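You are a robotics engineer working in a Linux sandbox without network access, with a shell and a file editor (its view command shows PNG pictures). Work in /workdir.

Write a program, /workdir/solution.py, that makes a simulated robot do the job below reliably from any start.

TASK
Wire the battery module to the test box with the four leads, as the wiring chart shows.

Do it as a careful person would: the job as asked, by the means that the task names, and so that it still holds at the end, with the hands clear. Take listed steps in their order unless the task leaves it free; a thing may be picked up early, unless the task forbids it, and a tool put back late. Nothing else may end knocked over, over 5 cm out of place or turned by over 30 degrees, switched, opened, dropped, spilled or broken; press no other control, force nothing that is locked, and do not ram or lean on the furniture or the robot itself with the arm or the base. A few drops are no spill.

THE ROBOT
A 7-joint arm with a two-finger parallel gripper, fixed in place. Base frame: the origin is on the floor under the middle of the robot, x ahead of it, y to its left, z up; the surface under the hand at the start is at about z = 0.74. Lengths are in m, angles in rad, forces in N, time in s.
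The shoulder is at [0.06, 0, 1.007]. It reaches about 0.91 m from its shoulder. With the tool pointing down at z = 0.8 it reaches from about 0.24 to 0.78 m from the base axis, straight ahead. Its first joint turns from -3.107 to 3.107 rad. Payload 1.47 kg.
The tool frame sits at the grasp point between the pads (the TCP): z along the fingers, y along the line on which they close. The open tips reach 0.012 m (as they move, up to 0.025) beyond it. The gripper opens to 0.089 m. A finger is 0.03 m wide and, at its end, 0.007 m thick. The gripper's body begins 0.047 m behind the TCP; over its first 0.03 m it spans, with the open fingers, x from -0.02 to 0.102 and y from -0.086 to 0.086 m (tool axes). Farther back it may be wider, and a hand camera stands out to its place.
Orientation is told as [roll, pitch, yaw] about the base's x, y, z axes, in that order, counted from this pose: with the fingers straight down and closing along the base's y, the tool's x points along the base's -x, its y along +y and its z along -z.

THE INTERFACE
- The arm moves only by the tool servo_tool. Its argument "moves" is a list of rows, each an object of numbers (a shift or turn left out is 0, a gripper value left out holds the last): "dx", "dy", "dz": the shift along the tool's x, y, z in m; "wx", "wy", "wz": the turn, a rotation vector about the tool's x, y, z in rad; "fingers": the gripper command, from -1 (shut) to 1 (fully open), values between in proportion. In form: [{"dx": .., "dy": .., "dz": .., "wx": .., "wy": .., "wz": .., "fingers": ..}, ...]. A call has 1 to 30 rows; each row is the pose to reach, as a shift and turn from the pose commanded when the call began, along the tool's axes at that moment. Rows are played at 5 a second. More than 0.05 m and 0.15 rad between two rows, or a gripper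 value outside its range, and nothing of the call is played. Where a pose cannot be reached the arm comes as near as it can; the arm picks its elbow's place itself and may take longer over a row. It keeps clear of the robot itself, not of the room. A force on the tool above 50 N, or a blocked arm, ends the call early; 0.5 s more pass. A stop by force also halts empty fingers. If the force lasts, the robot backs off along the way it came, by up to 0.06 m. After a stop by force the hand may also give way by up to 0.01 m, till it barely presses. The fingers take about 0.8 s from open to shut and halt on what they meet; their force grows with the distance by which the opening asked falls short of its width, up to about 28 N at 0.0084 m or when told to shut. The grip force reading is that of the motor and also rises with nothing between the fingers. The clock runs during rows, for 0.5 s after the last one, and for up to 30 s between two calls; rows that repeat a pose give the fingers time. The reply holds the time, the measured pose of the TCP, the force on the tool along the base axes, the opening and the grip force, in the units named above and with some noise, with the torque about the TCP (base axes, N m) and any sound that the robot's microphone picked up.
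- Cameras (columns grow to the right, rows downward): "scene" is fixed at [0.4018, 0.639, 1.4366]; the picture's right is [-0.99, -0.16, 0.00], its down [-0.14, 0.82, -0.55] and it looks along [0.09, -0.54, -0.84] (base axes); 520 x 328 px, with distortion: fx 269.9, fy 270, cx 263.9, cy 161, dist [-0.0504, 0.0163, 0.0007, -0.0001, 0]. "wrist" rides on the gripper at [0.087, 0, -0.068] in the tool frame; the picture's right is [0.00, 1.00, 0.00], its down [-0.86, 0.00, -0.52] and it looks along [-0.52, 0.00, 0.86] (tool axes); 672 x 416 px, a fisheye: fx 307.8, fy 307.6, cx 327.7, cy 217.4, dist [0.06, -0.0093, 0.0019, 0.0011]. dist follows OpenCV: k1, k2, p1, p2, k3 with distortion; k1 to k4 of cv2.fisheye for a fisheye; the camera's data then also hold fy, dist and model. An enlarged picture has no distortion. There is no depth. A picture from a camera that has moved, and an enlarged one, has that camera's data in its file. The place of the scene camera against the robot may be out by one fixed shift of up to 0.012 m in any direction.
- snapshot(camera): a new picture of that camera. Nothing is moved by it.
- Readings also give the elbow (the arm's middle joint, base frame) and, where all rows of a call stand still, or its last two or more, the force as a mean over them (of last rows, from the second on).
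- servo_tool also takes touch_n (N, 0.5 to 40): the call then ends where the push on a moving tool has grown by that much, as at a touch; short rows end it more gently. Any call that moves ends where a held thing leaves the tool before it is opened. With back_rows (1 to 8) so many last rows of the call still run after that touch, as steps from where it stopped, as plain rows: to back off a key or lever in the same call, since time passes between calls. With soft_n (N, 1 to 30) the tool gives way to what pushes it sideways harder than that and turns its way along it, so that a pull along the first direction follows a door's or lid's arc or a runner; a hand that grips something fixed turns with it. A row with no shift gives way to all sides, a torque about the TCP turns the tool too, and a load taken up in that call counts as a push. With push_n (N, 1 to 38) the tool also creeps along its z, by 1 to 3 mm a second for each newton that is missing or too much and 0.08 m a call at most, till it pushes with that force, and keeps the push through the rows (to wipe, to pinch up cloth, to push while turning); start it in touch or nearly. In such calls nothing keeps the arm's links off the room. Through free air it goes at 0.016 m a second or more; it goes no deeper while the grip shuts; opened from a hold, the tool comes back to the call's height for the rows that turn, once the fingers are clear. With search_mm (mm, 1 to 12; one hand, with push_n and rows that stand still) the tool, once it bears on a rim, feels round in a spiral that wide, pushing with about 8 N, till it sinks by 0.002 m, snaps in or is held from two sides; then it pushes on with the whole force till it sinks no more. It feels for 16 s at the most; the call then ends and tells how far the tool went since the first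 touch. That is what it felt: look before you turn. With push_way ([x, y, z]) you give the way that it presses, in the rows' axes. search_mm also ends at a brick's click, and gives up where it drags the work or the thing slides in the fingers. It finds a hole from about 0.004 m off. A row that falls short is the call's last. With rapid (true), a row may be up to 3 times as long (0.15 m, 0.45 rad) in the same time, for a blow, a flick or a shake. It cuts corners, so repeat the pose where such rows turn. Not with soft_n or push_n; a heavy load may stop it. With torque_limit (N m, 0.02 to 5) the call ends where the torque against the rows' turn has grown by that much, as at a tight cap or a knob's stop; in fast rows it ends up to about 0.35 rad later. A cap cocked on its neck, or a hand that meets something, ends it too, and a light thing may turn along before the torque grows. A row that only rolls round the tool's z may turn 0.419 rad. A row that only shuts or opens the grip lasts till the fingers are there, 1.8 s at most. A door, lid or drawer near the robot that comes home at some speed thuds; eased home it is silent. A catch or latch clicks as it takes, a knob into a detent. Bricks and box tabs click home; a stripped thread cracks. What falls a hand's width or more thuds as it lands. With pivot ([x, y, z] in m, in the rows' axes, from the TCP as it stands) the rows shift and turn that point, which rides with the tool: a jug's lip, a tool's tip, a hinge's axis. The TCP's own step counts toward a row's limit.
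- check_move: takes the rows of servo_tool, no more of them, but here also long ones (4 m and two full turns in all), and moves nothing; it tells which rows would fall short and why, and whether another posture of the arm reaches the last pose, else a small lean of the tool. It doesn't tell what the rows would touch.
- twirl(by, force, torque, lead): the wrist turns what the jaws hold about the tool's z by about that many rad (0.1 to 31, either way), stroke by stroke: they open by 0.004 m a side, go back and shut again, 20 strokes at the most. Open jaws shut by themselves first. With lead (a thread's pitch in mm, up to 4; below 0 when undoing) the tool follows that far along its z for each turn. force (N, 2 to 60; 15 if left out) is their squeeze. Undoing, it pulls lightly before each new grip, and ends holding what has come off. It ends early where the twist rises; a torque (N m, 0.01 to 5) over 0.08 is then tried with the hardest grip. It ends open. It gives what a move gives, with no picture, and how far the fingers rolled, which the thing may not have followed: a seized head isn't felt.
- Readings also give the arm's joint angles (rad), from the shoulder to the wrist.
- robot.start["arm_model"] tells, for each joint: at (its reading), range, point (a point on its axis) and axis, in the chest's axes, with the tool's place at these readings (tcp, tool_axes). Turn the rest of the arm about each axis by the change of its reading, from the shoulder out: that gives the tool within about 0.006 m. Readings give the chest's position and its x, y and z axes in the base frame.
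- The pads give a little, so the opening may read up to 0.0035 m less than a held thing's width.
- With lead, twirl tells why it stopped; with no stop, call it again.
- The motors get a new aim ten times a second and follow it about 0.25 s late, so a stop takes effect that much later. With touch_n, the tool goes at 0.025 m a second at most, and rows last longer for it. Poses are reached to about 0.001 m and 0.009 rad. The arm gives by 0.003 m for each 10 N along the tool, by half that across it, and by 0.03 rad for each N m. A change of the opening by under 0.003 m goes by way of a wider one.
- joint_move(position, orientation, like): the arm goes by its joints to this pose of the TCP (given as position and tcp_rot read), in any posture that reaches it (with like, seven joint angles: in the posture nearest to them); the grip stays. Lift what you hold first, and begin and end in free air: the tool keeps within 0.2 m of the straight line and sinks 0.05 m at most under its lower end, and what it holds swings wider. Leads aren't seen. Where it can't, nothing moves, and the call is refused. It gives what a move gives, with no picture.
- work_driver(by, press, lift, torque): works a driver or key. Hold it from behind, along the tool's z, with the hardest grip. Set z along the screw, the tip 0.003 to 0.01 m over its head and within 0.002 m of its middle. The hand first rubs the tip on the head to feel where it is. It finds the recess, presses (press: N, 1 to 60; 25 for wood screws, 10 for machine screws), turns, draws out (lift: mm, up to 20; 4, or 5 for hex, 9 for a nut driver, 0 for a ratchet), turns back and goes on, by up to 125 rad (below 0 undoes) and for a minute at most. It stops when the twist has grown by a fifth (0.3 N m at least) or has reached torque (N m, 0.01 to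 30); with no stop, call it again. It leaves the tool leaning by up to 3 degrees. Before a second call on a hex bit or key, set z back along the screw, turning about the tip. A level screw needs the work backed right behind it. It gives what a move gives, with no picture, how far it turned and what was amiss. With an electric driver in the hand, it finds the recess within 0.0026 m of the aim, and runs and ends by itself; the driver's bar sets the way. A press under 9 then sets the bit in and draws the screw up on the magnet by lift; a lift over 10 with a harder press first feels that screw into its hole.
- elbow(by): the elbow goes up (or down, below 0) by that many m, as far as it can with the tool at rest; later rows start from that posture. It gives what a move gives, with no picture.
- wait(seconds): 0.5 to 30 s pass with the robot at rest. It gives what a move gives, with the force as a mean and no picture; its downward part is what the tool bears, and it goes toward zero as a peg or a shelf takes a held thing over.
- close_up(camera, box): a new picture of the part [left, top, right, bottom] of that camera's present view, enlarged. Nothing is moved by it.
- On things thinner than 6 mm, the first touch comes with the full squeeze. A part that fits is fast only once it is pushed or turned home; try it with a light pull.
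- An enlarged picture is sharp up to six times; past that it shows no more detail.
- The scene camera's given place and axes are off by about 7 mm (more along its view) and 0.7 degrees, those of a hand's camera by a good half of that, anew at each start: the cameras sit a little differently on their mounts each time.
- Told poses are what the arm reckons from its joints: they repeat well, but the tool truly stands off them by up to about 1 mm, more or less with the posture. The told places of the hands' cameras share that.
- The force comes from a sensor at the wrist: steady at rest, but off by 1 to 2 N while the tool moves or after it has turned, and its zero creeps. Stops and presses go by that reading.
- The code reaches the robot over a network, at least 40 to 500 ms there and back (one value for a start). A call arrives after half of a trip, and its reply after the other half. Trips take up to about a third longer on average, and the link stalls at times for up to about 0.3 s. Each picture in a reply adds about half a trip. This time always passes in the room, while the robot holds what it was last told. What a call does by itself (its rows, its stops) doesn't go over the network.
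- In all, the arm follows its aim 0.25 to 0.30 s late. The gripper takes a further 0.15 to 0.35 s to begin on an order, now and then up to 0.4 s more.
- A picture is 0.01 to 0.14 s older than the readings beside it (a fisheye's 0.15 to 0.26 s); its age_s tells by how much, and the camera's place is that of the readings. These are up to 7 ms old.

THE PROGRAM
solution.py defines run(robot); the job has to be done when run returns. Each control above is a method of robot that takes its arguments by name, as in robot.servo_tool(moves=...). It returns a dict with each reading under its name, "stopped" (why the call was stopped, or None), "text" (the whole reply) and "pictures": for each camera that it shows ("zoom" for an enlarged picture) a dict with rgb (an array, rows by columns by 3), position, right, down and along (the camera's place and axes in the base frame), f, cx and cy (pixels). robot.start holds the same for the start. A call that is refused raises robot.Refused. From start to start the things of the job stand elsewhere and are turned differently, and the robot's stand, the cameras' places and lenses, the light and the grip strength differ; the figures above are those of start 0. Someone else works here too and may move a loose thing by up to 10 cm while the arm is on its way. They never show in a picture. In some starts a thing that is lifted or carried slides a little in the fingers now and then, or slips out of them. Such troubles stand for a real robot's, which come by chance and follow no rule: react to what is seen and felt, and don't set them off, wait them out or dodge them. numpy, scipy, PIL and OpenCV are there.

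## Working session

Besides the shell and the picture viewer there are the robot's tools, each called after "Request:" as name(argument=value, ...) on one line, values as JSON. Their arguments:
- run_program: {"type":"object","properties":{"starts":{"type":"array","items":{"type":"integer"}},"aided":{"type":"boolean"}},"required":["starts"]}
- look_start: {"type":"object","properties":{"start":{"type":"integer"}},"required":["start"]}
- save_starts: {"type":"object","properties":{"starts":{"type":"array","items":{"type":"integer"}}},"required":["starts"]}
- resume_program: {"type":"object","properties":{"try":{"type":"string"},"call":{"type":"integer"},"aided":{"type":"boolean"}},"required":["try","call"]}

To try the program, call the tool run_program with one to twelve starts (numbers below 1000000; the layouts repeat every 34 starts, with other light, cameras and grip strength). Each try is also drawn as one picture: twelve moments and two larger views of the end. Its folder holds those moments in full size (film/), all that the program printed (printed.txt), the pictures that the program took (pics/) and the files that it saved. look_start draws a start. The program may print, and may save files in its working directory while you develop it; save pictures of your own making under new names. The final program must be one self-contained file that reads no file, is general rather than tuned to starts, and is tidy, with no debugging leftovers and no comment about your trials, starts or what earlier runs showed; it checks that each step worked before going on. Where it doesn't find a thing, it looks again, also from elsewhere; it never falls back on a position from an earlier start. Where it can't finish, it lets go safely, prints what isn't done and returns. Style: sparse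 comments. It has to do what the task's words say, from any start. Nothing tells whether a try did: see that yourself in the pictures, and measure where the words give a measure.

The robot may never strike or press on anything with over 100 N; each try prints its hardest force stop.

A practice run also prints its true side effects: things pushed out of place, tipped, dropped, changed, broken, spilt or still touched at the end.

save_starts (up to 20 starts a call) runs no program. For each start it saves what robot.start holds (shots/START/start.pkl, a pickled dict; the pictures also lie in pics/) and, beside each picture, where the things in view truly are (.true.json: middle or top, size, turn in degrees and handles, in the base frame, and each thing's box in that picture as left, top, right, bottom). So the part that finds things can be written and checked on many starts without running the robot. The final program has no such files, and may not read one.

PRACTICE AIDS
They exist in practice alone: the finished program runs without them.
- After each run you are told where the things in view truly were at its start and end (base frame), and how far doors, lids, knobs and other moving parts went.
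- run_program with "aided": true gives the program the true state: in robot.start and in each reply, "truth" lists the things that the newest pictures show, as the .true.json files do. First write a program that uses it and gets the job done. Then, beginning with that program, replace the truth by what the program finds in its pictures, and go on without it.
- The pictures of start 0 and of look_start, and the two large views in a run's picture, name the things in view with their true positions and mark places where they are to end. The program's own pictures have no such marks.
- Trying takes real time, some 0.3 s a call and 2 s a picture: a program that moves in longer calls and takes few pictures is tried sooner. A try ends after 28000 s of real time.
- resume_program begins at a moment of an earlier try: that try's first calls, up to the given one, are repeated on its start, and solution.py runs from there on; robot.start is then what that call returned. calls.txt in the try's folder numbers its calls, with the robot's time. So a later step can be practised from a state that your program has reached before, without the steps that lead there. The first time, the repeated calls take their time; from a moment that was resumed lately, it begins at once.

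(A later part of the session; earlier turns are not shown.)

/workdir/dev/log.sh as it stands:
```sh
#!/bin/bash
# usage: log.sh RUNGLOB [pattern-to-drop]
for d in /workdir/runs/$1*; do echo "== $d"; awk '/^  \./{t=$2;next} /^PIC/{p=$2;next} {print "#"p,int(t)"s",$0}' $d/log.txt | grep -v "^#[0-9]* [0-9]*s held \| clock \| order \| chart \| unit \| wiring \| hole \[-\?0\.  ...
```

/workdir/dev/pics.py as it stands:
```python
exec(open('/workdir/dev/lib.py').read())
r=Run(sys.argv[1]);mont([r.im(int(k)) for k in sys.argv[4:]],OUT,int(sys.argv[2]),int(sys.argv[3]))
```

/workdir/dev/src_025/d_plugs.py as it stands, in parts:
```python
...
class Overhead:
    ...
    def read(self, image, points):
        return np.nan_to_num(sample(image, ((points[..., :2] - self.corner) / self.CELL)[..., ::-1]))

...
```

Request:
run_program(starts=[229,263,297,301,302,303,304,305,306,307,308,309])

```text
start 229: the program ran to its end; ended at 903 s after 284 calls; force stops 0; side effects: none; picture: runs/025_start229/film.png
truly, at the start (base frame, m): red test lead middle [0.479, 0.316, 0.742]; red test plug middle [0.589, 0.422, 0.746], turned -54.0 degrees; red test plug middle [0.615, 0.386, 0.746], turned -54.0 degrees; black test lead middle [0.577, 0.414, 0.744]; black test plug middle [0.727, 0.39, 0.746], turned -109.0 degrees; black test plug middle [0.713, 0.349, 0.746], turned -109.0 degrees; yellow test lead middle [0.477, -0.39, 0.743]; yellow test plug middle [0.602, -0.297, 0.746], turned -61.0 degrees; yellow test plug middle [0.618, -0.337, 0.747], turned -60.0 degrees; blue test lead middle [0.612, -0.408, 0.742]; blue test plug middle [0.765, -0.421, 0.746], turned -103.0 degrees; blue test plug middle [0.755, -0.464, 0.746], turned -103.0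 degrees; test box middle [0.655, -0.133, 0.798], turned -92.0 degrees
truly, at the end (base frame, m): red test lead middle [0.481, 0.056, 0.757]; red test plug middle [0.58, -0.058, 0.785], turned -93.0 degrees; red test plug middle [0.629, 0.137, 0.785], turned -77.0 degrees; black test lead middle [0.492, -0.004, 0.757]; black test plug middle [0.578, -0.106, 0.785], turned -93.0 degrees; black test plug middle [0.65, 0.043, 0.785], turned -77.0 degrees; yellow test lead middle [0.517, 0.017, 0.772]; yellow test plug middle [0.618, 0.183, 0.785], turned -77.0 degrees; yellow test plug middle [0.576, -0.154, 0.785], turned -93.0 degrees; blue test lead middle [0.504, -0.044, 0.767]; blue test plug middle [0.639, 0.09, 0.785], turned 102.0 degrees; blue test plug middle [0.574, -0.202, 0.785], turned 87.0 degrees; test box middle [0.655, -0.133, 0.798], turned -93.0 degrees; battery module middle [0.71, 0.131, 0.784], turned -77.0 degrees
All four leads are plugged in as the chart shows.

start 263: the program ran to its end; ended at 998 s after 295 calls; force stops 0; side effects: none; picture: runs/025_start263/film.png
truly, at the start (base frame, m): red test lead middle [0.479, 0.316, 0.742]; red test plug middle [0.589, 0.422, 0.746], turned -54.0 degrees; red test plug middle [0.614, 0.387, 0.746], turned -54.0 degrees; black test lead middle [0.577, 0.414, 0.744]; black test plug middle [0.727, 0.391, 0.746], turned -109.0 degrees; black test plug middle [0.712, 0.349, 0.746], turned -109.0 degrees; yellow test lead middle [0.478, -0.39, 0.743]; yellow test plug middle [0.602, -0.297, 0.746], turned -61.0 degrees; yellow test plug middle [0.619, -0.337, 0.747], turned -60.0 degrees; blue test lead middle [0.612, -0.408, 0.742]; blue test plug middle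 [0.765, -0.421, 0.746], turned -103.0 degrees; blue test plug middle [0.755, -0.463, 0.746], turned -103.0 degrees; test box middle [0.655, -0.133, 0.798], turned -92.0 degrees
truly, at the end (base frame, m): red test lead middle [0.481, 0.058, 0.759]; red test plug middle [0.58, -0.057, 0.785], turned -93.0 degrees; red test plug middle [0.629, 0.137, 0.785], turned -77.0 degrees; black test lead middle [0.492, -0.003, 0.759]; black test plug middle [0.578, -0.105, 0.785], turned -93.0 degrees; black test plug middle [0.65, 0.043, 0.785], turned -77.0 degrees; yellow test lead middle [0.516, 0.016, 0.791]; yellow test plug middle [0.618, 0.184, 0.785], turned -77.0 degrees; yellow test plug middle [0.576, -0.153, 0.785], turned -93.0 degrees; blue test lead middle [0.513, -0.022, 0.774]; blue test plug middle [0.574, -0.201, 0.785], turned -93.0 degrees; blue test plug middle [0.639, 0.09, 0.785], turned -77.0 degrees; test box middle [0.655, -0.133, 0.798], turned -92.0 degrees; battery module middle [0.71, 0.131, 0.784], turned -77.0 degrees
All four leads are plugged in as the chart shows.

start 297: the program ran to its end; ended at 906 s after 293 calls; force stops 0; side effects: none; picture: runs/025_start297/film.png
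truly, at the start (base frame, m): red test lead middle [0.479, 0.316, 0.742]; red test plug middle [0.589, 0.422, 0.746], turned -54.0 degrees; red test plug middle [0.614, 0.387, 0.746], turned -54.0 degrees; black test lead middle [0.577, 0.414, 0.744]; black test plug middle [0.727, 0.391, 0.746], turned -109.0 degrees; black test plug middle [0.712, 0.349, 0.746], turned -109.0 degrees; yellow test lead middle [0.478, -0.39, 0.743]; yellow test plug middle [0.602, -0.297, 0.746], turned -61.0 degrees; yellow test plug middle [0.619, -0.337, 0.747], turned -60.0 degrees; blue test lead middle [0.612, -0.408, 0.742]; blue test plug middle [0.765, -0.421, 0.746], turned -103.0 degrees; blue test plug middle [0.755, -0.463, 0.746], turned -103.0 degrees
truly, at the end (base frame, m): red test lead middle [0.481, 0.058, 0.758]; red test plug middle [0.58, -0.057, 0.785], turned -93.0 degrees; red test plug middle [0.629, 0.137, 0.785], turned -77.0 degrees; black test lead middle [0.493, -0.004, 0.757]; black test plug middle [0.578, -0.105, 0.785], turned -93.0 degrees; black test plug middle [0.65, 0.043, 0.785], turned -77.0 degrees; yellow test lead middle [0.514, 0.017, 0.772]; yellow test plug middle [0.618, 0.184, 0.785], turned -77.0 degrees; yellow test plug middle [0.576, -0.153, 0.785], turned -93.0 degrees; blue test lead middle [0.527, -0.05, 0.775]; blue test plug middle [0.574, -0.201, 0.785], turned -93.0 degrees; blue test plug middle [0.639, 0.09, 0.785], turned -77.0 degrees; test box middle [0.655, -0.133, 0.798], turned -92.0 degrees; battery module middle [0.71, 0.131, 0.784], turned -77.0 degrees
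All four leads are plugged in as the chart shows.

start 301: the program ran to its end; ended at 780 s after 249 calls; force stops 0; side effects: none; picture: runs/025_start301/film.png
truly, at the start (base frame, m): red test lead middle [0.448, 0.363, 0.742]; red test plug middle [0.598, 0.332, 0.746], turned -110.0 degrees; red test plug middle [0.583, 0.291, 0.746], turned -110.0 degrees; black test lead middle [0.559, 0.261, 0.742]; black test plug middle [0.711, 0.275, 0.746], turned -93.0 degrees; black test plug middle [0.709, 0.231, 0.746], turned -93.0 degrees; yellow test lead middle [0.506, -0.386, 0.742]; yellow test plug middle [0.661, -0.403, 0.746], turned -123.0 degrees; yellow test plug middle [0.637, -0.441, 0.746], turned -123.0 degrees; blue test lead middle [0.38, -0.503, 0.742]; blue test plug middle [0.534, -0.51, 0.746], turned -101.0 degrees; blue test plug middle [0.525, -0.553, 0.746], turned -101.0 degrees; battery module middle [0.522, 0.031, 0.784], turned -55.0 degrees; test box middle [0.61, -0.237, 0.798], turned -106.0 degrees
truly, at the end (base frame, m): red test lead middle [0.415, -0.048, 0.76]; red test plug middle [0.555, -0.147, 0.785], turned -106.0 degrees; red test plug middle [0.445, 0.005, 0.785], turned -55.0 degrees; black test lead middle [0.441, -0.096, 0.77]; black test plug middle [0.5, -0.073, 0.785], turned -55.0 degrees; black test plug middle [0.542, -0.193, 0.785], turned 74.0 degrees; yellow test lead middle [0.374, -0.135, 0.767]; yellow test plug middle [0.417, 0.045, 0.785], turned -55.0 degrees; yellow test plug middle [0.529, -0.239, 0.785], turned -106.0 degrees; blue test lead middle [0.384, -0.17, 0.763]; blue test plug middle [0.472, -0.034, 0.785], turned -55.0 degrees; blue test plug middle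 [0.516, -0.285, 0.785], turned -106.0 degrees; battery module middle [0.522, 0.031, 0.784], turned -55.0 degrees; test box middle [0.611, -0.237, 0.798], turned -106.0 degrees
All four leads are plugged in as the chart shows.

start 302: the program ran to its end; ended at 926 s after 264 calls; force stops 0; side effects: none; picture: runs/025_start302/film.png
truly, at the start (base frame, m): red test lead middle [0.53, 0.352, 0.744]; red test plug middle [0.686, 0.341, 0.746], turned -96.0 degrees; red test plug middle [0.668, 0.307, 0.746], turned -116.0 degrees; black test lead middle [0.541, 0.308, 0.743]; black test plug middle [0.676, 0.245, 0.746], turned -126.0 degrees; black test plug middle [0.661, 0.207, 0.746], turned -119.0 degrees; yellow test lead middle [0.533, -0.442, 0.745]; blue test lead middle [0.589, -0.456, 0.742]; blue test plug middle [0.727, -0.521, 0.746], turned -122.0 degrees; blue test plug middle [0.704, -0.558, 0.746], turned -120.0 degrees; test box middle [0.599, -0.214, 0.798], turned -80.0 degrees; battery module middle [0.613, 0.047, 0.784], turned -76.0 degrees
truly, at the end (base frame, m): red test lead middle [0.395, -0.053, 0.758]; red test plug middle [0.531, 0.052, 0.785], turned -76.0 degrees; red test plug middle [0.51, -0.157, 0.785], turned 100.0 degrees; black test lead middle [0.406, -0.112, 0.765]; black test plug middle [0.554, -0.041, 0.785], turned 104.0 degrees; black test plug middle [0.518, -0.204, 0.785], turned 100.0 degrees; yellow test lead middle [0.445, -0.086, 0.778]; yellow test plug middle [0.52, 0.099, 0.785], turned -76.0 degrees; yellow test plug middle [0.527, -0.251, 0.785], turned -80.0 degrees; blue test lead middle [0.429, -0.134, 0.771]; blue test plug middle [0.535, -0.299, 0.785],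 turned -80.0 degrees; blue test plug middle [0.542, 0.005, 0.785], turned 99.0 degrees; test box middle [0.599, -0.214, 0.798], turned -80.0 degrees; battery module middle [0.613, 0.047, 0.784], turned -76.0 degrees
All four leads are plugged in as the chart shows.

start 303: the program ran to its end; ended at 690 s after 244 calls; force stops 0; side effects: none; picture: runs/025_start303/film.png
truly, at the start (base frame, m): red test lead middle [0.494, 0.428, 0.742]; red test plug middle [0.645, 0.453, 0.746], turned -89.0 degrees; red test plug middle [0.646, 0.409, 0.746], turned -89.0 degrees; black test lead middle [0.584, 0.324, 0.742]; black test plug middle [0.732, 0.362, 0.746], turned -84.0 degrees; black test plug middle [0.737, 0.318, 0.746], turned -84.0 degrees; yellow test lead middle [0.453, -0.402, 0.755]; yellow test plug middle [0.568, -0.303, 0.747], turned -53.0 degrees; yellow test plug middle [0.592, -0.343, 0.747], turned -57.0 degrees; blue test lead middle [0.47, -0.393, 0.742]; blue test plug middle [0.618, -0.436, 0.746], turned -111.0 degrees; blue test plug middle [0.6, -0.476, 0.746], turned -113.0 degrees; test box middle [0.611, -0.13, 0.798], turned -91.0 degrees; battery module middle [0.591, 0.152, 0.784], turned -51.0 degrees
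truly, at the end (base frame, m): red test lead middle [0.455, 0.047, 0.759]; red test plug middle [0.515, 0.122, 0.785], turned -50.0 degrees; red test plug middle [0.535, -0.055, 0.785], turned -92.0 degrees; black test lead middle [0.428, -0.018, 0.754]; black test plug middle [0.576, 0.047, 0.785], turned -51.0 degrees; black test plug middle [0.534, -0.104, 0.785], turned 88.0 degrees; yellow test lead middle [0.413, -0.023, 0.754]; yellow test plug middle [0.485, 0.159, 0.785], turned -51.0 degrees; yellow test plug middle [0.533, -0.152, 0.785], turned -92.0 degrees; blue test lead middle [0.45, -0.065, 0.769]; blue test plug middle [0.546, 0.085, 0.785], turned -51.0 degrees; blue test plug middle [0.532, -0.199, 0.785], turned -92.0 degrees; battery module middle [0.591, 0.152, 0.784], turned -51.0 degrees; test box middle [0.611, -0.13, 0.798], turned -91.0 degrees
All four leads are plugged in as the chart shows.

start 304: the program ran to its end; ended at 1183 s after 324 calls; force stops 0; side effects: none; picture: runs/025_start304/film.png
truly, at the start (base frame, m): red test lead middle [0.569, 0.515, 0.742]; red test plug middle [0.722, 0.521, 0.746], turned -96.0 degrees; red test plug middle [0.717, 0.477, 0.746], turned -96.0 degrees; black test lead middle [0.49, 0.361, 0.742]; black test plug middle [0.641, 0.39, 0.746], turned -87.0 degrees; yellow test lead middle [0.613, -0.263, 0.743]; yellow test plug middle [0.765, -0.24, 0.746], turned -89.0 degrees; yellow test plug middle [0.763, -0.28, 0.746], turned -91.0 degrees; blue test lead middle [0.659, -0.318, 0.743]; blue test plug middle [0.802, -0.373, 0.746], turned -119.0 degrees; blue test plug middle [0.781, -0.411, 0.746], turned -118.0 degrees
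truly, at the end (base frame, m): red test lead middle [0.503, 0.036, 0.765]; red test plug middle [0.581, -0.021, 0.785], turned -75.0 degrees; red test plug middle [0.574, 0.205, 0.785], turned 92.0 degrees; black test lead middle [0.5, -0.015, 0.763]; black test plug middle [0.576, 0.11, 0.785], turned -89.0 degrees; black test plug middle [0.593, -0.067, 0.785], turned -75.0 degrees; yellow test lead middle [0.487, 0.048, 0.767]; yellow test plug middle [0.606, -0.113, 0.785], turned -75.0 degrees; yellow test plug middle [0.572, 0.253, 0.785], turned -88.0 degrees; blue test lead middle [0.509, -0.019, 0.783]; blue test plug middle [0.575, 0.157, 0.785], turned -88.0 degrees; blue test plug middle [0.618, -0.16, 0.785], turned -75.0 degrees; test box middle [0.675, -0.07, 0.798], turned -75.0 degrees; battery module middle [0.652, 0.183, 0.784], turned -89.0 degrees
All four leads are plugged in as the chart shows.

start 305: the program ran to its end; ended at 1095 s after 344 calls; force stops 0; side effects: none; picture: runs/025_start305/film.png
truly, at the start (base frame, m): red test lead middle [0.55, 0.422, 0.742]; red test plug middle [0.698, 0.461, 0.746], turned -84.0 degrees; red test plug middle [0.703, 0.417, 0.746], turned -84.0 degrees; black test lead middle [0.557, 0.28, 0.742]; black test plug middle [0.682, 0.249, 0.746], turned -79.0 degrees; black test plug middle [0.69, 0.206, 0.746], turned -79.0 degrees; yellow test lead middle [0.629, -0.335, 0.742]; yellow test plug middle [0.781, -0.315, 0.746], turned -91.0 degrees; yellow test plug middle [0.781, -0.359, 0.746], turned -91.0 degrees; blue test lead middle [0.472, -0.519, 0.742]; blue test plug middle [0.596, -0.429, 0.746], turned -62.0 degrees; blue test plug middle [0.617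, -0.467, 0.746], turned -62.0 degrees; battery module middle [0.542, 0.142, 0.784], turned -72.0 degrees
truly, at the end (base frame, m): red test lead middle [0.397, 0.021, 0.744]; red test plug middle [0.559, -0.042, 0.785], turned -109.0 degrees; red test plug middle [0.46, 0.14, 0.785], turned -71.0 degrees; black test lead middle [0.406, 0.008, 0.745]; black test plug middle [0.543, -0.088, 0.785], turned -27.0 degrees; black test plug middle [0.491, 0.049, 0.785], turned -71.0 degrees; yellow test lead middle [0.374, 0.003, 0.748]; yellow test plug middle [0.527, -0.133, 0.785], turned -109.0 degrees; yellow test plug middle [0.445, 0.186, 0.785], turned -71.0 degrees; blue test lead middle [0.387, -0.05, 0.746]; blue test plug middle [0.512, -0.178, 0.785], turned -109.0 degrees; blue test plug middle [0.476, 0.095, 0.785], turned -71.0 degrees; test box middle [0.609, -0.136, 0.798], turned -109.0 degrees; battery module middle [0.542, 0.142, 0.784], turned -71.0 degrees
All four leads are plugged in as the chart shows.

start 306: the program ran to its end; ended at 856 s after 282 calls; force stops 0; side effects: none; picture: runs/025_start306/film.png
truly, at the start (base frame, m): red test lead middle [0.418, 0.479, 0.742]; red test plug middle [0.566, 0.436, 0.746], turned -114.0 degrees; red test plug middle [0.547, 0.396, 0.746], turned -114.0 degrees; black test lead middle [0.356, 0.24, 0.742]; black test plug middle [0.467, 0.345, 0.746], turned -55.0 degrees; black test plug middle [0.492, 0.309, 0.746], turned -55.0 degrees; yellow test lead middle [0.54, -0.266, 0.742]; yellow test plug middle [0.684, -0.224, 0.746], turned -120.0 degrees; yellow test plug middle [0.661, -0.262, 0.746], turned -120.0 degrees; blue test lead middle [0.541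, -0.442, 0.742]; blue test plug middle [0.686, -0.392, 0.746], turned -79.0 degrees; blue test plug middle [0.694, -0.435, 0.746], turned -79.0 degrees; test box middle [0.527, -0.125, 0.798], turned -104.0 degrees
truly, at the end (base frame, m): red test lead middle [0.344, 0.089, 0.758]; red test plug middle [0.468, -0.036, 0.785], turned -104.0 degrees; red test plug middle [0.461, 0.19, 0.785], turned -103.0 degrees; black test lead middle [0.33, 0.008, 0.759]; black test plug middle [0.439, 0.097, 0.785], turned -102.0 degrees; black test plug middle [0.457, -0.083, 0.785], turned -104.0 degrees; yellow test lead middle [0.379, 0.065, 0.776]; yellow test plug middle [0.471, 0.237, 0.785], turned -103.0 degrees; yellow test plug middle [0.441, -0.128, 0.786], turned -105.0 degrees; blue test lead middle [0.427, -0.039, 0.788]; blue test plug middle [0.433, -0.176, 0.785], turned -104.0 degrees; blue test plug middle [0.45, 0.144, 0.785], turned -103.0 degrees; test box middle [0.527, -0.125, 0.798], turned -104.0 degrees; battery module middle [0.531, 0.15, 0.784], turned -103.0 degrees
All four leads are plugged in as the chart shows.

start 307: the program ran to its end; ended at 1126 s after 373 calls; force stops 1, the hardest at 51 N; side effects: none; picture: runs/025_start307/film.png
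truly, at the start (base frame, m): red test lead middle [0.331, 0.326, 0.742]; red test plug middle [0.472, 0.387, 0.746], turned -75.0 degrees; red test plug middle [0.483, 0.344, 0.746], turned -75.0 degrees; black test lead middle [0.584, 0.184, 0.742]; black test plug middle [0.688, 0.149, 0.746], turned -61.0 degrees; black test plug middle [0.709, 0.111, 0.746], turned -61.0 degrees; yellow test lead middle [0.498, -0.502, 0.742]; yellow test plug middle [0.621, -0.409, 0.746], turned -69.0 degrees; yellow test plug middle [0.641, -0.449, 0.746], turned -59.0 degrees; blue test lead middle [0.437, -0.523, 0.745]; blue test plug middle [0.579, -0.508, 0.747], turned -101.0 degrees; blue test plug middle [0.596, -0.554, 0.746], turned -100.0 degrees; test box middle [0.592, -0.222, 0.798], turned -105.0 degrees; battery module middle [0.551, 0.05, 0.784], turned -88.0 degrees
truly, at the end (base frame, m): red test lead middle [0.398, -0.037, 0.761]; red test plug middle [0.535, -0.133, 0.785], turned -105.0 degrees; red test plug middle [0.47, 0.07, 0.785], turned -88.0 degrees; black test lead middle [0.428, -0.041, 0.761]; black test plug middle [0.475, -0.026, 0.785], turned -87.0 degrees; black test plug middle [0.523, -0.179, 0.785], turned 75.0 degrees; yellow test lead middle [0.415, -0.049, 0.769]; yellow test plug middle [0.468, 0.118, 0.785], turned -87.0 degrees; yellow test plug middle [0.51, -0.225, 0.785], turned -105.0 degrees; blue test lead middle [0.388, -0.121, 0.756]; blue test plug middle [0.498, -0.271, 0.785], turned -105.0 degrees; blue test plug middle [0.473, 0.022, 0.785], turned -87.0 degrees; test box middle [0.592, -0.222, 0.798], turned -105.0 degrees; battery module middle [0.55, 0.049, 0.784], turned -87.0 degrees
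All four leads are plugged in as the chart shows.

start 308: the program ran to its end; ended at 968 s after 266 calls; force stops 0; side effects: none; picture: runs/025_start308/film.png
truly, at the start (base frame, m): red test lead middle [0.561, 0.374, 0.742]; red test plug middle [0.713, 0.392, 0.746], turned -92.0 degrees; red test plug middle [0.712, 0.348, 0.746], turned -92.0 degrees; black test lead middle [0.561, 0.223, 0.743]; black test plug middle [0.674, 0.19, 0.746], turned -65.0 degrees; black test plug middle [0.693, 0.151, 0.746], turned -65.0 degrees; yellow test lead middle [0.538, -0.394, 0.742]; yellow test plug middle [0.69, -0.373, 0.746], turned -90.0 degrees; yellow test plug middle [0.69, -0.417, 0.746], turned -91.0 degrees; blue test lead middle [0.634, -0.414, 0.748]; blue test plug middle [0.763, -0.331, 0.746], turned -66.0 degrees; blue test plug middle [0.781, -0.372, 0.746], turned -66.0 degrees; battery module middle [0.556, 0.068, 0.784], turned -92.0 degrees; test box middle [0.598, -0.203, 0.798], turned -125.0 degrees
truly, at the end (base frame, m): red test lead middle [0.421, -0.016, 0.768]; red test plug middle [0.479, 0.094, 0.785], turned -92.0 degrees; red test plug middle [0.575, -0.099, 0.785], turned 55.0 degrees; black test lead middle [0.392, -0.06, 0.76]; black test plug middle [0.547, -0.139, 0.785], turned 55.0 degrees; black test plug middle [0.476, -0.002, 0.785], turned -91.0 degrees; yellow test lead middle [0.44, 0.006, 0.78]; yellow test plug middle [0.48, 0.142, 0.785], turned 84.0 degrees; yellow test plug middle [0.52, -0.178, 0.785], turned -125.0 degrees; blue test lead middle [0.373, -0.081, 0.766]; blue test plug middle [0.492, -0.218, 0.785], turned -125.0 degrees; blue test plug middle [0.477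, 0.046, 0.785], turned -91.0 degrees; test box middle [0.598, -0.203, 0.798], turned -125.0 degrees; battery module middle [0.557, 0.068, 0.784], turned -92.0 degrees
All four leads are plugged in as the chart shows.

start 309: the program ran to its end; ended at 771 s after 239 calls; force stops 0; side effects: none; picture: runs/025_start309/film.png
truly, at the start (base frame, m): red test lead middle [0.422, 0.463, 0.742]; red test plug middle [0.574, 0.448, 0.746], turned -104.0 degrees; red test plug middle [0.563, 0.405, 0.746], turned -104.0 degrees; black test lead middle [0.452, 0.348, 0.742]; black test plug middle [0.605, 0.355, 0.746], turned -95.0 degrees; black test plug middle [0.601, 0.311, 0.746], turned -96.0 degrees; yellow test lead middle [0.447, -0.32, 0.742]; yellow test plug middle [0.591, -0.267, 0.746], turned -78.0 degrees; yellow test plug middle [0.6, -0.31, 0.746], turned -78.0 degrees; blue test lead middle [0.464, -0.553, 0.742]; blue test plug middle [0.575, -0.448, 0.746], turned -55.0 degrees; blue test plug middle [0.6, -0.483, 0.746], turned -55.0 degrees; test box middle [0.51, -0.116, 0.798], turned -77.0 degrees; battery module middle [0.552, 0.133, 0.784], turned -91.0 degrees
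truly, at the end (base frame, m): red test lead middle [0.369, 0.03, 0.754]; red test plug middle [0.418, -0.063, 0.785], turned -77.0 degrees; red test plug middle [0.475, 0.158, 0.785], turned -90.0 degrees; black test lead middle [0.328, -0.022, 0.759]; black test plug middle [0.474, 0.062, 0.785], turned -90.0 degrees; black test plug middle [0.429, -0.11, 0.785], turned -78.0 degrees; yellow test lead middle [0.383, 0.023, 0.771]; yellow test plug middle [0.475, 0.206, 0.785], turned -90.0 degrees; yellow test plug middle [0.44, -0.156, 0.785], turned -77.0 degrees; blue test lead middle [0.394, -0.078, 0.78]; blue test plug middle [0.45, -0.203, 0.785], turned -78.0 degrees; blue test plug middle [0.474, 0.11, 0.785], turned -91.0 degrees; test box middle [0.51, -0.116, 0.798], turned -77.0 degrees; battery module middle [0.552, 0.133, 0.784], turned -91.0 degrees
All four leads are plugged in as the chart shows.
```

```bash
cd /workdir; W=150 dev/log.sh '025*' " scan\| in \[\| trace \| hole \| grasp \| mount \| pushed \| check \| LANE \|CHOICE.*True\| panel " | cut -c1-150; grep -n "check\|^in \|pushed\|^hole\|^held\|panel" runs/025_start306/log.txt | cut -c1-200
```

```text
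== /workdir/runs/025_start229
#17 233s TROUBLE the red plug is not where it was seen
#18 254s PART red [.6571 .3609] (pi,.0,.0,.0,.012,(-.003)) [.0136 -.0322 .003]
#19 277s TROUBLE there was no room to take the red plug
#27 438s FETCH blue pinch [.6952 -.4038 .7425] -.3258 (.0,.15,.0,.0,.024,.0) .4349
== /workdir/runs/025_start263
#17 242s TROUBLE the red plug is not where it was seen
#19 276s PART red [.6577 .3598] (pi,.0,.0,.0,.012,(-.003)) [.0135 -.0323 .003]
#20 300s TROUBLE there was no room to take the red plug
#28 454s FETCH blue pinch [.6151 -.4294 .7425] -.2416 (.0,.0,.0,.0,.024,.0) .4293
== /workdir/runs/025_start297
#17 228s TROUBLE the red plug is not where it was seen
#19 262s PART red [.6577 .3591 .7471] (pi,.0,.0,.0,.012,(-.003)) [.0119 -.0329 .003]
#20 286s TROUBLE there was no room to take the red plug
#25 440s lay (array([ .4961,-.3220, .7465 ]),(-.2758),(2.2405))
#32 694s PART yellow [.5659 -.3274] (.0,.0,.0,.0,.012,(-.003)) [.0137 -.0322 .003]
#33 714s TROUBLE there was no room to take the yellow plug
== /workdir/runs/025_start301
#14 179s TROUBLE the black plug is not where it was seen
== /workdir/runs/025_start302
#21 425s CHOICE blue box [.7245 -.5196 .7474] (.0,.5,.0,.004,.024,.0) 1.564 False
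#23 487s lay (array([ .4303,-.4996, .7465 ]),(-.5597),(-1.0413))
== /workdir/runs/025_start303
== /workdir/runs/025_start304
#20 308s FETCH red pinch [.5588 .4954 .7425] -.0436 (.0,.0,.0,.0,.024,.0) .4733
#25 547s TROUBLE the red plug is not where it was seen
#31 660s FETCH blue pinch [.6738 -.3437 .7425] -.6855 (pi,.0,.0,.0,.024,.0) .3732
#38 965s TROUBLE a lead slipped out of the fingers
== /workdir/runs/025_start305
#11 58s CHOICE black module [.6775 .25] (pi,-.06,.0,.008,.024,.0) 1.09 False
#12 86s lay (array([.4742,.3497,.7465 ]),(.3354),(.4016))
#25 312s UNPLUG black module
#25 363s TROUBLE ution.py",line 829,in play| self.take(self.robot.servo_tool(moves=rows,**options))| ~~~~~~~~~~~~~~~~~~~~~^^^^^^^^^^^^^^^^^^^^^^^| Fil
#39 680s TROUBLE the red plug is not where it was seen
== /workdir/runs/025_start306
#23 417s lay (array([ .3764,-.3258, .7465 ]),(-.1135),(2.2835))
#31 596s CHOICE yellow box [.6581 -.2611] (pi,-.06,.0,.008,.024,.0) 1.09 False
#32 623s lay (array([ .5266,-.3751, .7465 ]),(-.6189),(-.0618))
== /workdir/runs/025_start307
#17 238s lay (array([.5716 ,.2975,.7465 ]),(.4799),(.0481))
#30 578s TROUBLE the socket for the blue lead is not in sight
#36 664s TROUBLE the blue plug slipped out
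#42 740s TROUBLE the hand met something
#48 769s UNPLUG blue box
== /workdir/runs/025_start308
#16 243s CHOICE black module [.6919 .1462 .7529] (pi,.08,.0,.008,.024,.0) 1.23 False
#17 274s lay (array([.5753,.2996,.7465 ]),(.4802),(.0514))
#26 612s CHOICE blue module [.4494 -.4151 .7655] (.0,.18,.0,.008,.024,.0) 1.065 False
#27 664s lay (array([ .4260,-.4004, .7465 ]),(-.7544),(2.95))
== /workdir/runs/025_start309
74:held black [-0.0088 -0. 0.0238] 0.0128 change [-0.0007 -0.0002 0.0003 -0.0094 0.0241 -0.0002] 0.7349 [0.73, 0.71, 0.62, 0.82, 0.58]
75:hole [0. 0. -0.0006] tip [0. 0. 0.]
79:in [0.0131 -0.0004 0.0003] False
81:pushed 18 {'search_mm': 5} [-0. -0.0002 -0.0008] True
105:held black [-0.0085 0. 0.0237] 0.0128 change [-0.0009 -0.0004 0.0005 -0.0498 0.0169 -0.0035] 0.7561 [0.76]
106:hole [0. -0.0001 -0.0001] tip [0. 0. 0.]
110:in [0.0126 0.0001 -0.] False
112:pushed 18 {'search_mm': 5} [-0.0013 0.0001 -0.001] True
132:held red [-0.0083 0. 0.0238] 0.0128 change [-0.0012 -0.0002 0.0005 -0.0291 0.0109 0.0136] 0.8537 [0.85]
133:hole [0. -0.0001 -0.0006] tip [0. 0. 0.]
137:in [0.0047 -0.0001 -0.0008] False
139:pushed 18 {} [0.0005 -0.0005 -0.0011] True
164:held red [-0.0084 -0. 0.0237] 0.0128 change [-0.0008 -0.0004 0.0008 -0.0114 0.0043 0.0067] 0.7805 [0.78]
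165:hole [0. -0.0002 0.] tip [0. 0. 0.]
169:in [0.0056 0.0001 -0.0005] False
171:pushed 18 {} [-0.0001 -0. -0.0004] True
195:held blue [-0.0029 -0. 0.022] 0.0128 change [-0.0009 -0.0003 0.0005 -0.0548 -0.0349 0.0132] 0.8313 [0.83]
209:panel box [0. -0.0005 0.] 0.9116
211:check black box [0.0009 0.0006 -0.0001] 0.8488 False
212:check red box [0.0004 0.0004 0.] 0.9884 False
228:held blue [-0.0072 -0. 0.024] 0.0144 change [-0. 0.0003 -0.0006 -0.4727 -0.0562 0.0425] 0.7654 [0.77]
229:hole [-0. -0.0001 -0.0003] tip [0. 0. 0.]
233:in [0.0046 -0.0021 0.0009] False
235:pushed 18 {} [-0.0013 -0.0017 0.0009] True
269:held blue [-0.0078 -0. 0.0233] 0.0128 change [-0.001 -0.0005 0.0001 -0.0534 0.0252 -0.005] 0.8171 [0.82]
270:hole [-0. -0.0001 -0.0007] tip [0. 0. 0.]
274:in [0.0047 0.0003 -0.0005] False
276:pushed 18 {} [0.0004 0. -0.0007] True
323:held yellow [-0.0095 -0. 0.0236] 0.0128 change [-0.0006 -0.0005 -0.0004 -0.036 -0.005 -0.0011] 0.8415 [0.84]
324:hole [-0. -0.0002 -0.0003] tip [0. 0. 0.]
328:in [0.0039 0.0003 -0.0004] False
330:pushed 18 {} [0.002 -0.0001 -0.0004] False
332:pushed 22 {} [-0.0004 0.0001 -0.0006] True
363:held yellow [-0.0089 0. 0.0242] 0.0128 change [-0.0008 -0.0006 -0.0007 0.0122 -0.024 -0.0005] 0.9881 [0.99]
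364:hole [-0. -0. -0.] tip [0. 0. 0.]
368:in [0.003 0.0002 -0.] False
370:pushed 18 {} [-0.002 0.0003 -0.] True
382:panel module [0. 0. 0.] 0.9747
384:check black module [0.001 0.0002 -0.0001] 0.7241 False
385:check red module [0.0002 0.0004 0.0004] 0.9294 False
386:check blue module [0.0006 0.0005 0.] 0.9186 False
387:check yellow module [0.0008 0.0006 -0.0001] 0.9651 False
391:panel box [-0.0005 -0.0005 0.] 0.8682
393:check black box [0.0007 0.0008 -0.] 0.7529 False
394:check red box [0.0003 0.0004 0.] 0.8605 False
395:check blue box [0.0003 0.0005 -0.] 0.8605 False
396:check yellow box [-0.003 0.0006 -0.0005] 0.9882 False
```

```bash
cd /workdir; sed -n 356,380p runs/025_start306/log.txt | cut -c1-220; tail -32 runs/025_start306/calls.txt | cut -c1-200 | head -22; python3 - <<'EOF'
import glob,re,numpy as np
V=[]
for d in sorted(glob.glob('/workdir/runs/0[12]*')):
    try: L=open(d+'/log.txt').read().splitlines()
    except: continue
    for l in L:
        m=re.match(r'check (\w+) (\w+) \[([^\]]*)\] ([\d.]+) (\w+)',l)
        if m and float(m[4])>0.6 and m[5]=='False':
            x=float(m[3].split()[0]);V.append(x)
            if x<-0.0009: print(d[-12:],l)
V=np.array(V);print(len(V),np.percentile(V,[1,5,25,50,75,95,99]))
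EOF
```

```text
  . 790.8 [0.3594 -0.3342 0.7687] [0.003, -0.181, -2.085] F [-0.4, -0.2, 0.2] w 0.024 q [-0.188 -0.276 0.461 -1.597]   
  . 792.9 [0.3595 -0.3344 0.7687] [0.003, -0.181, -2.089] F [0.3, -0.1, 0.0] w 0.0128 q [-0.188 -0.276 0.463 -1.593]   
  . 794.5 [0.3669 -0.3227 0.8466] [0.003, -0.181, -2.089] F [0.1, -0.2, -0.3] w 0.0128 q [-0.171 -0.255 0.691 -1.607]   
  . 814.8 [0.3894 0.138 0.8472] [-0.002, -0.169, -0.558] F [0.0, 0.0, -0.2] w 0.0128 q [0.264 -0.15 0.592 -2.005]   
  . 820.6 [0.4076 0.2513 0.8479] [0.002, -0.162, -0.225] F [-0.2, 0.4, -0.2] w 0.0128 q [0.361 -0.222 0.597 -2.075]   
  . 823.4 [0.4272 0.2467 0.8071] [0.0, -0.162, -0.216] F [0.4, 0.1, -0.1] w 0.0128 q [0.323 -0.353 0.492 -2.014]   
PIC 38
held yellow [-0.0089 0. 0.0242] 0.0128 change [-0.0008 -0.0006 -0.0007 0.0122 -0.024 -0.0005] 0.9881 [0.99]
hole [-0. -0. -0.] tip [0. 0. 0.]
  . 825.2 [0.4373 0.2455 0.8096] [-0.002, -0.133, -0.216] F [0.0, 0.0, -0.4] w 0.0128 q [0.328 -0.298 0.527 -2.08]   
  . 826.4 [0.4399 0.2444 0.8083] [-0.002, -0.133, -0.225] F [0.0, -0.1, -0.1] w 0.0128 q [0.325 -0.305 0.527 -2.073]   
  . 829.5 [0.455 0.241 0.8089] [-0.002, -0.134, -0.224] F [0.2, 0.1, -0.7] w 0.0128 q [0.314 -0.309 0.536 -2.098] stopped in row 11: the force on the tool changed by as much as was ask  
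in [0.003 0.0002 -0.] False
  . 831.5 [0.4599 0.2398 0.8089] [-0.007, -0.124, -0.224] F [-17.2, 0.2, 3.7] w 0.0128 q [0.316 -0.302 0.555 -2.114]  snap 
pushed 18 {} [-0.002 0.0003 -0.] True
  . 832.6 [0.4598 0.2396 0.8087] [-0.002, -0.127, -0.222] F [-8.3, 2.5, -2.2] w 0.0128 q [0.316 -0.302 0.545 -2.117]   
  . 833.8 [0.4598 0.2396 0.8087] [0.002, -0.129, -0.224] F [-4.4, 2.7, -3.9] w 0.0128 q [0.316 -0.302 0.539 -2.115]   
  . 834.9 [0.4597 0.2397 0.8086] [0.0, -0.133, -0.225] F [-4.0, 0.6, -2.1] w 0.0128 q [0.314 -0.309 0.538 -2.105]   
  . 836 [0.4597 0.2397 0.8085] [0.002, -0.136, -0.227] F [-3.3, 0.1, -0.8] w 0.0128 q [0.312 -0.314 0.534 -2.1]   
  . 838.2 [0.4617 0.2396 0.8094] [0.002, -0.136, -0.227] F [0.0, 0.5, 0.0] w 0.0259 q [0.311 -0.312 0.538 -2.103]   
  . 839.5 [0.4583 0.24 0.8293] [0.002, -0.136, -0.227] F [0.1, 0.2, -0.1] w 0.0259 q [0.332 -0.265 0.586 -2.136]   
  . 841.1 [0.4484 0.2422 0.9045] [0.002, -0.136, -0.227] F [-0.4, -0.1, -0.2] w 0.0259 q [0.36 -0.127 0.791 -2.236]   
clock 1373 103
  . 842.6 [0.3604 0.1996 0.9999] [0.002, -0.349, -0.319] F [-0.1, -0.1, 0.1] w 0.0259 q [0. -0.358 1.026 -1.904]   
  . 844.4 [0.3606 0.1995 0.9996] [-0.002, -0.347, -0.319] F [0.0, 0.0, -0.4] w 0.0019 q [0.002 -0.356 1.028 -1.904]   
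251 776.6 s joint_move
252 778.1 s servo_tool
253 781.8 s servo_tool
254 782.1 s close_up
255 785.0 s servo_tool
256 788.2 s servo_tool
257 790.8 s servo_tool
258 792.9 s servo_tool
259 794.5 s servo_tool
260 814.8 s servo_tool
261 820.6 s servo_tool
262 823.4 s servo_tool
263 823.6 s close_up
264 825.2 s servo_tool
265 826.4 s servo_tool
266 829.5 s servo_tool
267 831.5 s servo_tool
268 832.6 s servo_tool
269 833.8 s servo_tool
270 834.9 s servo_tool
271 836.0 s servo_tool
272 838.2 s servo_tool
/019_start94 check black module [-0.001 0.0013 -0.0004] 0.7093 False
/019_start94 check red module [-0.0023 0.0012 0.0001] 0.9302 False
/019_start94 check blue module [-0.0016 0.0012 -0.] 0.9419 False
/019_start94 check yellow module [-0.0016 0.0015 0.0001] 0.9195 False
/019_start94 check blue box [-0.001 0.0004 -0.0003] 0.9651 False
/019_start96 check red box [-0.001 -0.0004 -0.0003] 0.9767 False
/019_start96 check blue box [-0.0014 -0.0002 -0.0002] 0.9651 False
/019_start96 check blue module [-0.001 -0.0007 0.0001] 0.9767 False
/019_start96 check black box [-0.001 0.0001 -0.0002] 0.8256 False
/019_start96 check blue box [-0.0013 0.0001 -0.0002] 0.9651 False
/019_start96 check yellow box [-0.0012 0.0001 -0.0002] 0.9767 False
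/019_start98 check red module [-0.0016 -0.0004 0.0003] 0.9405 False
020_start102 check black module [-0.0012 0.0002 -0.0002] 0.7356 False
020_start102 check red module [-0.0016 0.0006 0.0002] 1 False
020_start102 check blue module [-0.0015 0.0007 0.] 0.9186 False
020_start102 check yellow module [-0.0018 0.0008 0.0002] 0.9884 False
020_start118 check black module [-0.0012 0.0002 -0.0002] 0.6279 False
020_start118 check red module [-0.0016 0.0004 0.0002] 0.9535 False
020_start118 check blue module [-0.0016 0.0003 0.0001] 0.9535 False
020_start118 check yellow module [-0.002 0.0006 0.0001] 0.977 False
020_start118 check red module [-0.0011 0.0002 0.0002] 0.9651 False
020_start118 check blue module [-0.0011 0.0001 0.0002] 0.9651 False
020_start118 check yellow module [-0.001 0.0004 0.0001] 0.9425 False
020_start118 check red box [-0.001 -0.0001 -0.0001] 0.9195 False
020_start118 check yellow box [-0.0011 0.0002 -0.0001] 0.9767 False
021_start120 check red module [-0.0011 0.0006 0.0003] 0.7647 False
021_start125 check red module [-0.0014 0.0004 0.0002] 0.907 False
021_start125 check blue module [-0.0011 0.0004 0.0001] 0.9059 False
021_start125 check yellow module [-0.0014 0.0005 0.] 0.9535 False
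021_start129 check red module [-0.0011 0.0001 0.0001] 0.8837 False
022_start206 check red module [-0.001 -0. 0.0001] 1 False
022_start206 check blue module [-0.0013 0.0001 0.0005] 0.7765 False
022_start206 check yellow module [-0.001 0.0004 0.0001] 0.9186 False
022_start225 check red module [-0.0025 -0.0006 -0.0001] 0.8966 False
022_start225 check blue module [-0.0014 -0.0006 0.0004] 0.9419 False
022_start225 check yellow module [-0.0024 -0.0007 0.] 0.907 False
022_start225 check red module [-0.0023 -0.0004 -0.0001] 0.8621 False
022_start225 check blue module [-0.0011 -0.0005 0.0004] 0.9419 False
022_start225 check yellow module [-0.0021 -0.0005 0.] 0.907 False
022_start225 check red module [-0.0013 -0.0006 0.0002] 0.8837 False
022_start225 check blue module [-0.0013 -0.0006 0.0004] 0.9302 False
022_start225 check yellow module [-0.0016 -0.0003 0.] 0.9419 False
022_start225 check red module [-0.0017 -0.0008 0.0002] 0.8953 False
022_start225 check blue module [-0.0016 -0.0008 0.0004] 0.9419 False
022_start225 check yellow module [-0.002 -0.0003 0.] 0.9419 False
022_start225 check red module [-0.0013 -0.0005 0.0002] 0.8721 False
022_start225 check blue module [-0.0012 -0.0005 0.0004] 0.9419 False
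022_start225 check yellow module [-0.0019 -0.0002 0.] 0.9419 False
022_start225 check red module [-0.0014 -0.0007 0.0002] 0.8953 False
022_start225 check blue module [-0.0013 -0.0007 0.0004] 0.9419 False
022_start225 check yellow module [-0.0018 -0.0006 0.0001] 0.9195 False
022_start243 check red module [-0.0011 0.0002 0.0001] 0.8953 False
022_start243 check blue module [-0.0012 0.0003 0.0002] 0.9176 False
022_start243 check yellow module [-0.001 0.0006 0.0001] 0.9195 False
025_start229 check red module [-0.0014 -0.0002 0.0002] 0.9651 False
025_start229 check blue module [-0.0015 -0.0003 0.0002] 0.9412 False
025_start229 check yellow module [-0.0013 -0.0001 0.0001] 0.9195 False
025_start305 check red module [-0.0012 -0.0002 0.0004] 0.9176 False
025_start306 check yellow box [-0.003 0.0006 -0.0005] 0.9882 False
025_start307 check red module [-0.0031 -0.0015 -0.] 0.907 False
025_start307 check black module [-0.0011 -0.0017 -0.0001] 0.7471 False
025_start307 check red module [-0.0029 -0.0012 0.] 0.9302 False
025_start307 check red module [-0.0026 -0.0013 0.] 0.9419 False
025_start307 check blue module [-0.0014 -0.0017 0.0002] 0.9767 False
025_start307 check yellow module [-0.0021 -0.0015 -0.0001] 0.9294 False
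595 [-0.002306 -0.0014   -0.0004    0.0001    0.0005    0.0013    0.00256 ]
```

```bash
cd /workdir; grep -n "TROUBLE ution" -B22 -A8 runs/025_start305/log.txt | cut -c1-520
```

```text
130-PIC 22
131-scan red[0.694 0.461] 7 t4.8 q1.00; red[0.699 0.418] 6 t4.7 q1.00;
132-  . 303.4 [0.5936 -0.3522 1.0059] [0.002, 0.346, 1.567] F [0.2, 0.5, -0.2] w 0.0019 q [-0.028 -0.321 1.147 1.201]   
133-  . 304.6 [0.5938 -0.3518 1.0058] [0.002, 0.345, 1.569] F [0.1, 0.7, -0.1] w 0.0019 q [-0.03 -0.323 1.147 1.199]   
134-PIC 23
135-scan blue[ 0.595 -0.43 ] 28 t4.4 q0.82; blue[ 0.615 -0.469] 29 t4.8 q0.99; yellow[ 0.778 -0.36 ] 1 t4.8 q1.00; yellow[ 0.779 -0.316] 2 t4.8 q0.99;
136-  . 311.5 [0.3689 0.0971 0.9994] [0.0, -0.351, 0.217] F [0.3, 0.0, -0.1] w 0.0019 q [-0.101 -0.161 0.901 -2.918]   
137-  . 312.8 [0.369 0.0969 0.9995] [0.0, -0.351, 0.215] F [0.4, 0.2, 0.0] w 0.0019 q [-0.101 -0.161 0.901 -2.916]   
138-PIC 24
139-panel module [-0.001 -0.001 0.005] 0.9515
140-PIC 25
141-check black module [0.0006 -0.0004 -0.0003] 0.6977 False
142-UNPLUG black module
143-  . 321.6 [0.4101 0.0227 0.9212] [0.002, -0.503, 0.323] F [-0.4, 0.4, 0.0] w 0.0019 q [0.037 0.403 0.412 2.527]   
144-  . 323.2 [0.4107 0.0216 0.9212] [0.002, -0.502, 0.325] F [-0.3, 0.4, -0.1] w 0.0259 q [0.033 0.403 0.41 2.522]   
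145-  . 328.8 [0.4657 0.0403 0.8164] [-0.005, -0.503, 0.33] F [0.1, 0.1, 0.1] w 0.0259 q [-1.508 1.267 -0.188 1.731]   
146-  . 331.3 [0.4738 0.0436 0.7979] [-0.005, -0.503, 0.33] F [-0.1, 0.1, 0.1] w 0.0259 q [-1.752 1.148 -0.346 1.772]   
147-  . 333.1 [0.4737 0.0435 0.7979] [-0.005, -0.503, 0.33] F [0.3, -0.6, 0.0] w 0.0128 q [-1.752 1.148 -0.346 1.772]   
148-  . 338.4 [0.4362 0.0311 0.7983] [-0.005, -0.503, 0.33] F [0.0, 0.1, -0.1] w 0.0128 q [-1.51 1.121 -0.41 1.768]  pop 
149-LANE black [0.5486 -0.4003 0.7465] [-0.8078 0.5894 0.]
150-  . 360.7 [0.4837 -0.2079 1.1789] [-0.007, -0.499, -0.145] F [-0.3, -0.3, -0.4] w 0.0128 q [-1.25 2.178 -1.545 0.3]   
151-  . 363.5 [0.4942 -0.2389 1.2204] [0.002, -0.508, -0.197] F [0.3, -0.2, -0.4] w 0.0128 q [-1.855 2.409 -1.653 -0.021]   REACH
153-  . 381 [0.4722 -0.3257 0.9146] [-0.002, -0.002, -0.342] F [0.5, -0.1, -0.1] w 0.0128 q [-2.136 2.354 -1.456 0.099]   
154-  . 386.6 [0.4725 -0.3259 0.793] [-0.002, -0.002, -0.342] F [0.0, 0.1, 0.1] w 0.0128 q [-2.204 2.267 -1.215 0.188]   
155-  . 388.4 [0.4716 -0.3258 0.7741] [-0.002, -0.002, -0.344] F [-0.2, -0.4, 0.5] w 0.0128 q [-2.21 2.241 -1.185 0.206] stopped in row 5: the force on the tool changed by as much as was aske  
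156-  . 390.2 [0.4716 -0.3258 0.7741] [-0.002, -0.002, -0.344] F [0.4, 0.1, -0.3] w 0.0259 q [-2.21 2.241 -1.185 0.206]   
157-  . 391.5 [0.4722 -0.3259 0.7939] [-0.002, -0.002, -0.344] F [0.1, 0.1, -0.1] w 0.0259 q [-2.183 2.25 -1.222 0.199]   
158-  . 392.9 [0.4716 -0.3249 0.9054] [-0.002, -0.002, -0.344] F [0.1, -0.1, -0.4] w 0.0259 q [-2.103 2.323 -1.442 0.127]   
159-PIC 26
160-scan black[ 0.449 -0.089] -173 t4.6 q0.94; black[ 0.474 -0.329] -34 t4.7 q0.98;
```

```bash
cd /workdir; sed -n 318,356p runs/025_start306/log.txt | cut -c1-200; grep -n "pop" runs/025_start306/log.txt | cut -c1-200; python3 dev/pics.py 025_start306 3 420 34 35 42 2>&1 | tail -1; grep -n "^PIC" runs/025_start306/log.txt | tail -10
```

```text
  . 693.1 [0.5063 -0.4033 1.3098] [0.119, -0.684, -0.909] F [-0.1, 0.3, -0.1] w 0.0128 q [-0.017 0.014 1.11 -3.016]   
  . 712.7 [0.3615 -0.2994 1.2592] [0.014, -0.293, -0.766] F [0.5, -0.6, -0.4] w 0.0128 q [2.302 -0.59 1.728 -2.712]   
  . 731.9 [0.3804 -0.1135 0.8461] [-0.002, -0.162, -0.243] F [-0.3, 0.5, -0.3] w 0.0128 q [1.958 -0.99 0.826 -2.538]   
  . 734.8 [0.4011 -0.1186 0.8077] [-0.002, -0.169, -0.241] F [-0.2, 0.2, 0.4] w 0.0128 q [1.695 -1.056 0.62 -2.496]   
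PIC 35
held yellow [-0.0095 -0. 0.0236] 0.0128 change [-0.0006 -0.0005 -0.0004 -0.036 -0.005 -0.0011] 0.8415 [0.84]
hole [-0. -0.0002 -0.0003] tip [0. 0. 0.]
  . 737 [0.4106 -0.1202 0.8064] [-0.002, -0.161, -0.241] F [-0.5, -0.5, 0.2] w 0.0128 q [1.644 -1.037 0.623 -2.501]   
  . 738.1 [0.4118 -0.1209 0.807] [0.007, -0.161, -0.243] F [0.2, -0.6, 0.2] w 0.0128 q [1.637 -1.031 0.627 -2.512]   
  . 741.1 [0.4269 -0.125 0.8075] [0.005, -0.155, -0.243] F [0.2, 0.2, -0.1] w 0.0128 q [1.571 -1.012 0.635 -2.517] stopped in row 12: the force on the tool changed by as much as was ask  
in [0.0039 0.0003 -0.0004] False
  . 743.1 [0.4288 -0.1251 0.8075] [0.004, -0.138, -0.244] F [-18.0, 3.2, 6.9] w 0.0128 q [1.557 -0.993 0.66 -2.525]   
pushed 18 {} [0.002 -0.0001 -0.0004] False
  . 745.1 [0.4311 -0.1258 0.8077] [0.003, -0.133, -0.244] F [-20.5, 3.9, 6.7] w 0.0128 q [1.545 -0.984 0.67 -2.529]  snap 
pushed 22 {} [-0.0004 0.0001 -0.0006] True
  . 746.2 [0.431 -0.1259 0.8075] [0.006, -0.138, -0.242] F [-7.8, 2.2, -2.0] w 0.0128 q [1.548 -0.99 0.663 -2.531]   
  . 747.4 [0.4302 -0.1258 0.8076] [0.006, -0.14, -0.244] F [-4.4, 0.7, -3.6] w 0.0128 q [1.553 -0.993 0.66 -2.525]   
  . 748.5 [0.4291 -0.1254 0.8077] [0.007, -0.143, -0.241] F [-4.0, 2.2, -2.0] w 0.0128 q [1.559 -0.998 0.654 -2.527]   
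  . 749.7 [0.4285 -0.1253 0.8076] [0.005, -0.143, -0.243] F [-3.5, 1.0, -2.5] w 0.0128 q [1.56 -1. 0.653 -2.524]   
  . 752.6 [0.428 -0.125 0.8076] [0.005, -0.143, -0.243] F [-0.3, 0.1, 0.3] w 0.0259 q [1.564 -1. 0.654 -2.524]   
  . 753.9 [0.4281 -0.1251 0.8289] [0.005, -0.157, -0.243] F [-0.4, 0.0, 0.2] w 0.0259 q [1.689 -0.967 0.712 -2.545]   
  . 755.3 [0.4159 -0.1227 0.9043] [0.005, -0.159, -0.243] F [-0.1, 0.2, 0.1] w 0.0259 q [2.032 -0.841 0.984 -2.602]   
clock 1228 99
  . 760 [0.4159 -0.1226 1.0498] [-0.002, 0.002, -0.248] F [-0.3, -0.1, 0.4] w 0.0259 q [-0.679 -0.297 1.388 -2.95]   
  . 766.8 [0.426 -0.232 1.0499] [0.002, 0.004, 0.297] F [-0.5, 0.2, 0.1] w 0.0259 q [-0.051 -0.009 1.33 2.288]   
  . 768 [0.426 -0.2321 0.9491] [-0.002, 0.302, 0.302] F [-0.5, 0.2, 0.1] w 0.0259 q [0.007 -0.215 1.306 2.463]   
  . 770 [0.4261 -0.232 0.9494] [-0.003, 0.3, 0.302] F [-0.5, 0.3, 0.4] w 0.0019 q [0.007 -0.215 1.304 2.463]   
PIC 36
scan yellow[ 0.354 -0.345] -119 t4.8 q0.99;
CHOICE yellow module [0.3539 -0.3454 0.7465] (0.0, 0.18, 0.0, 0.008, 0.024, 0.0) 0.01111 True
  . 776.6 [0.3722 -0.3127 0.9064] [0.004, -0.182, -2.075] F [-0.3, 0.2, 0.4] w 0.0019 q [-0.145 -0.241 0.867 -1.625]   
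  . 778.1 [0.3726 -0.3126 0.9054] [-0.007, -0.177, -2.074] F [0.2, 0.3, 0.2] w 0.024 q [-0.145 -0.232 0.88 -1.632]   
  . 781.8 [0.3653 -0.3234 0.8368] [-0.009, -0.176, -2.075] F [-0.2, -0.4, -0.1] w 0.024 q [-0.169 -0.25 0.675 -1.627]   
PIC 37
scan yellow[ 0.354 -0.346] -120 t4.8 q1.00;
grasp [0.3537 -0.346 0.7465] -119.5 free 0.7445 [0.039 0.0279 0.9989] 1 ((0.0, 0.18, 0.0, 0.008, 0.024, 0.0), 0.02, True)
  . 785 [0.3661 -0.3244 0.8381] [0.003, -0.181, -2.085] F [-0.4, -0.1, -0.1] w 0.024 q [-0.171 -0.258 0.663 -1.609]   
  . 788.2 [0.3618 -0.3323 0.7875] [0.003, -0.181, -2.085] F [0.2, 0.0, 0.2] w 0.024 q [-0.185 -0.271 0.515 -1.602]   
  . 790.8 [0.3594 -0.3342 0.7687] [0.003, -0.181, -2.085] F [-0.4, -0.2, 0.2] w 0.024 q [-0.188 -0.276 0.461 -1.597]   
302:PIC 33
309:PIC 34
322:PIC 35
345:PIC 36
351:PIC 37
362:PIC 38
381:PIC 39
383:PIC 40
390:PIC 41
392:PIC 42
```

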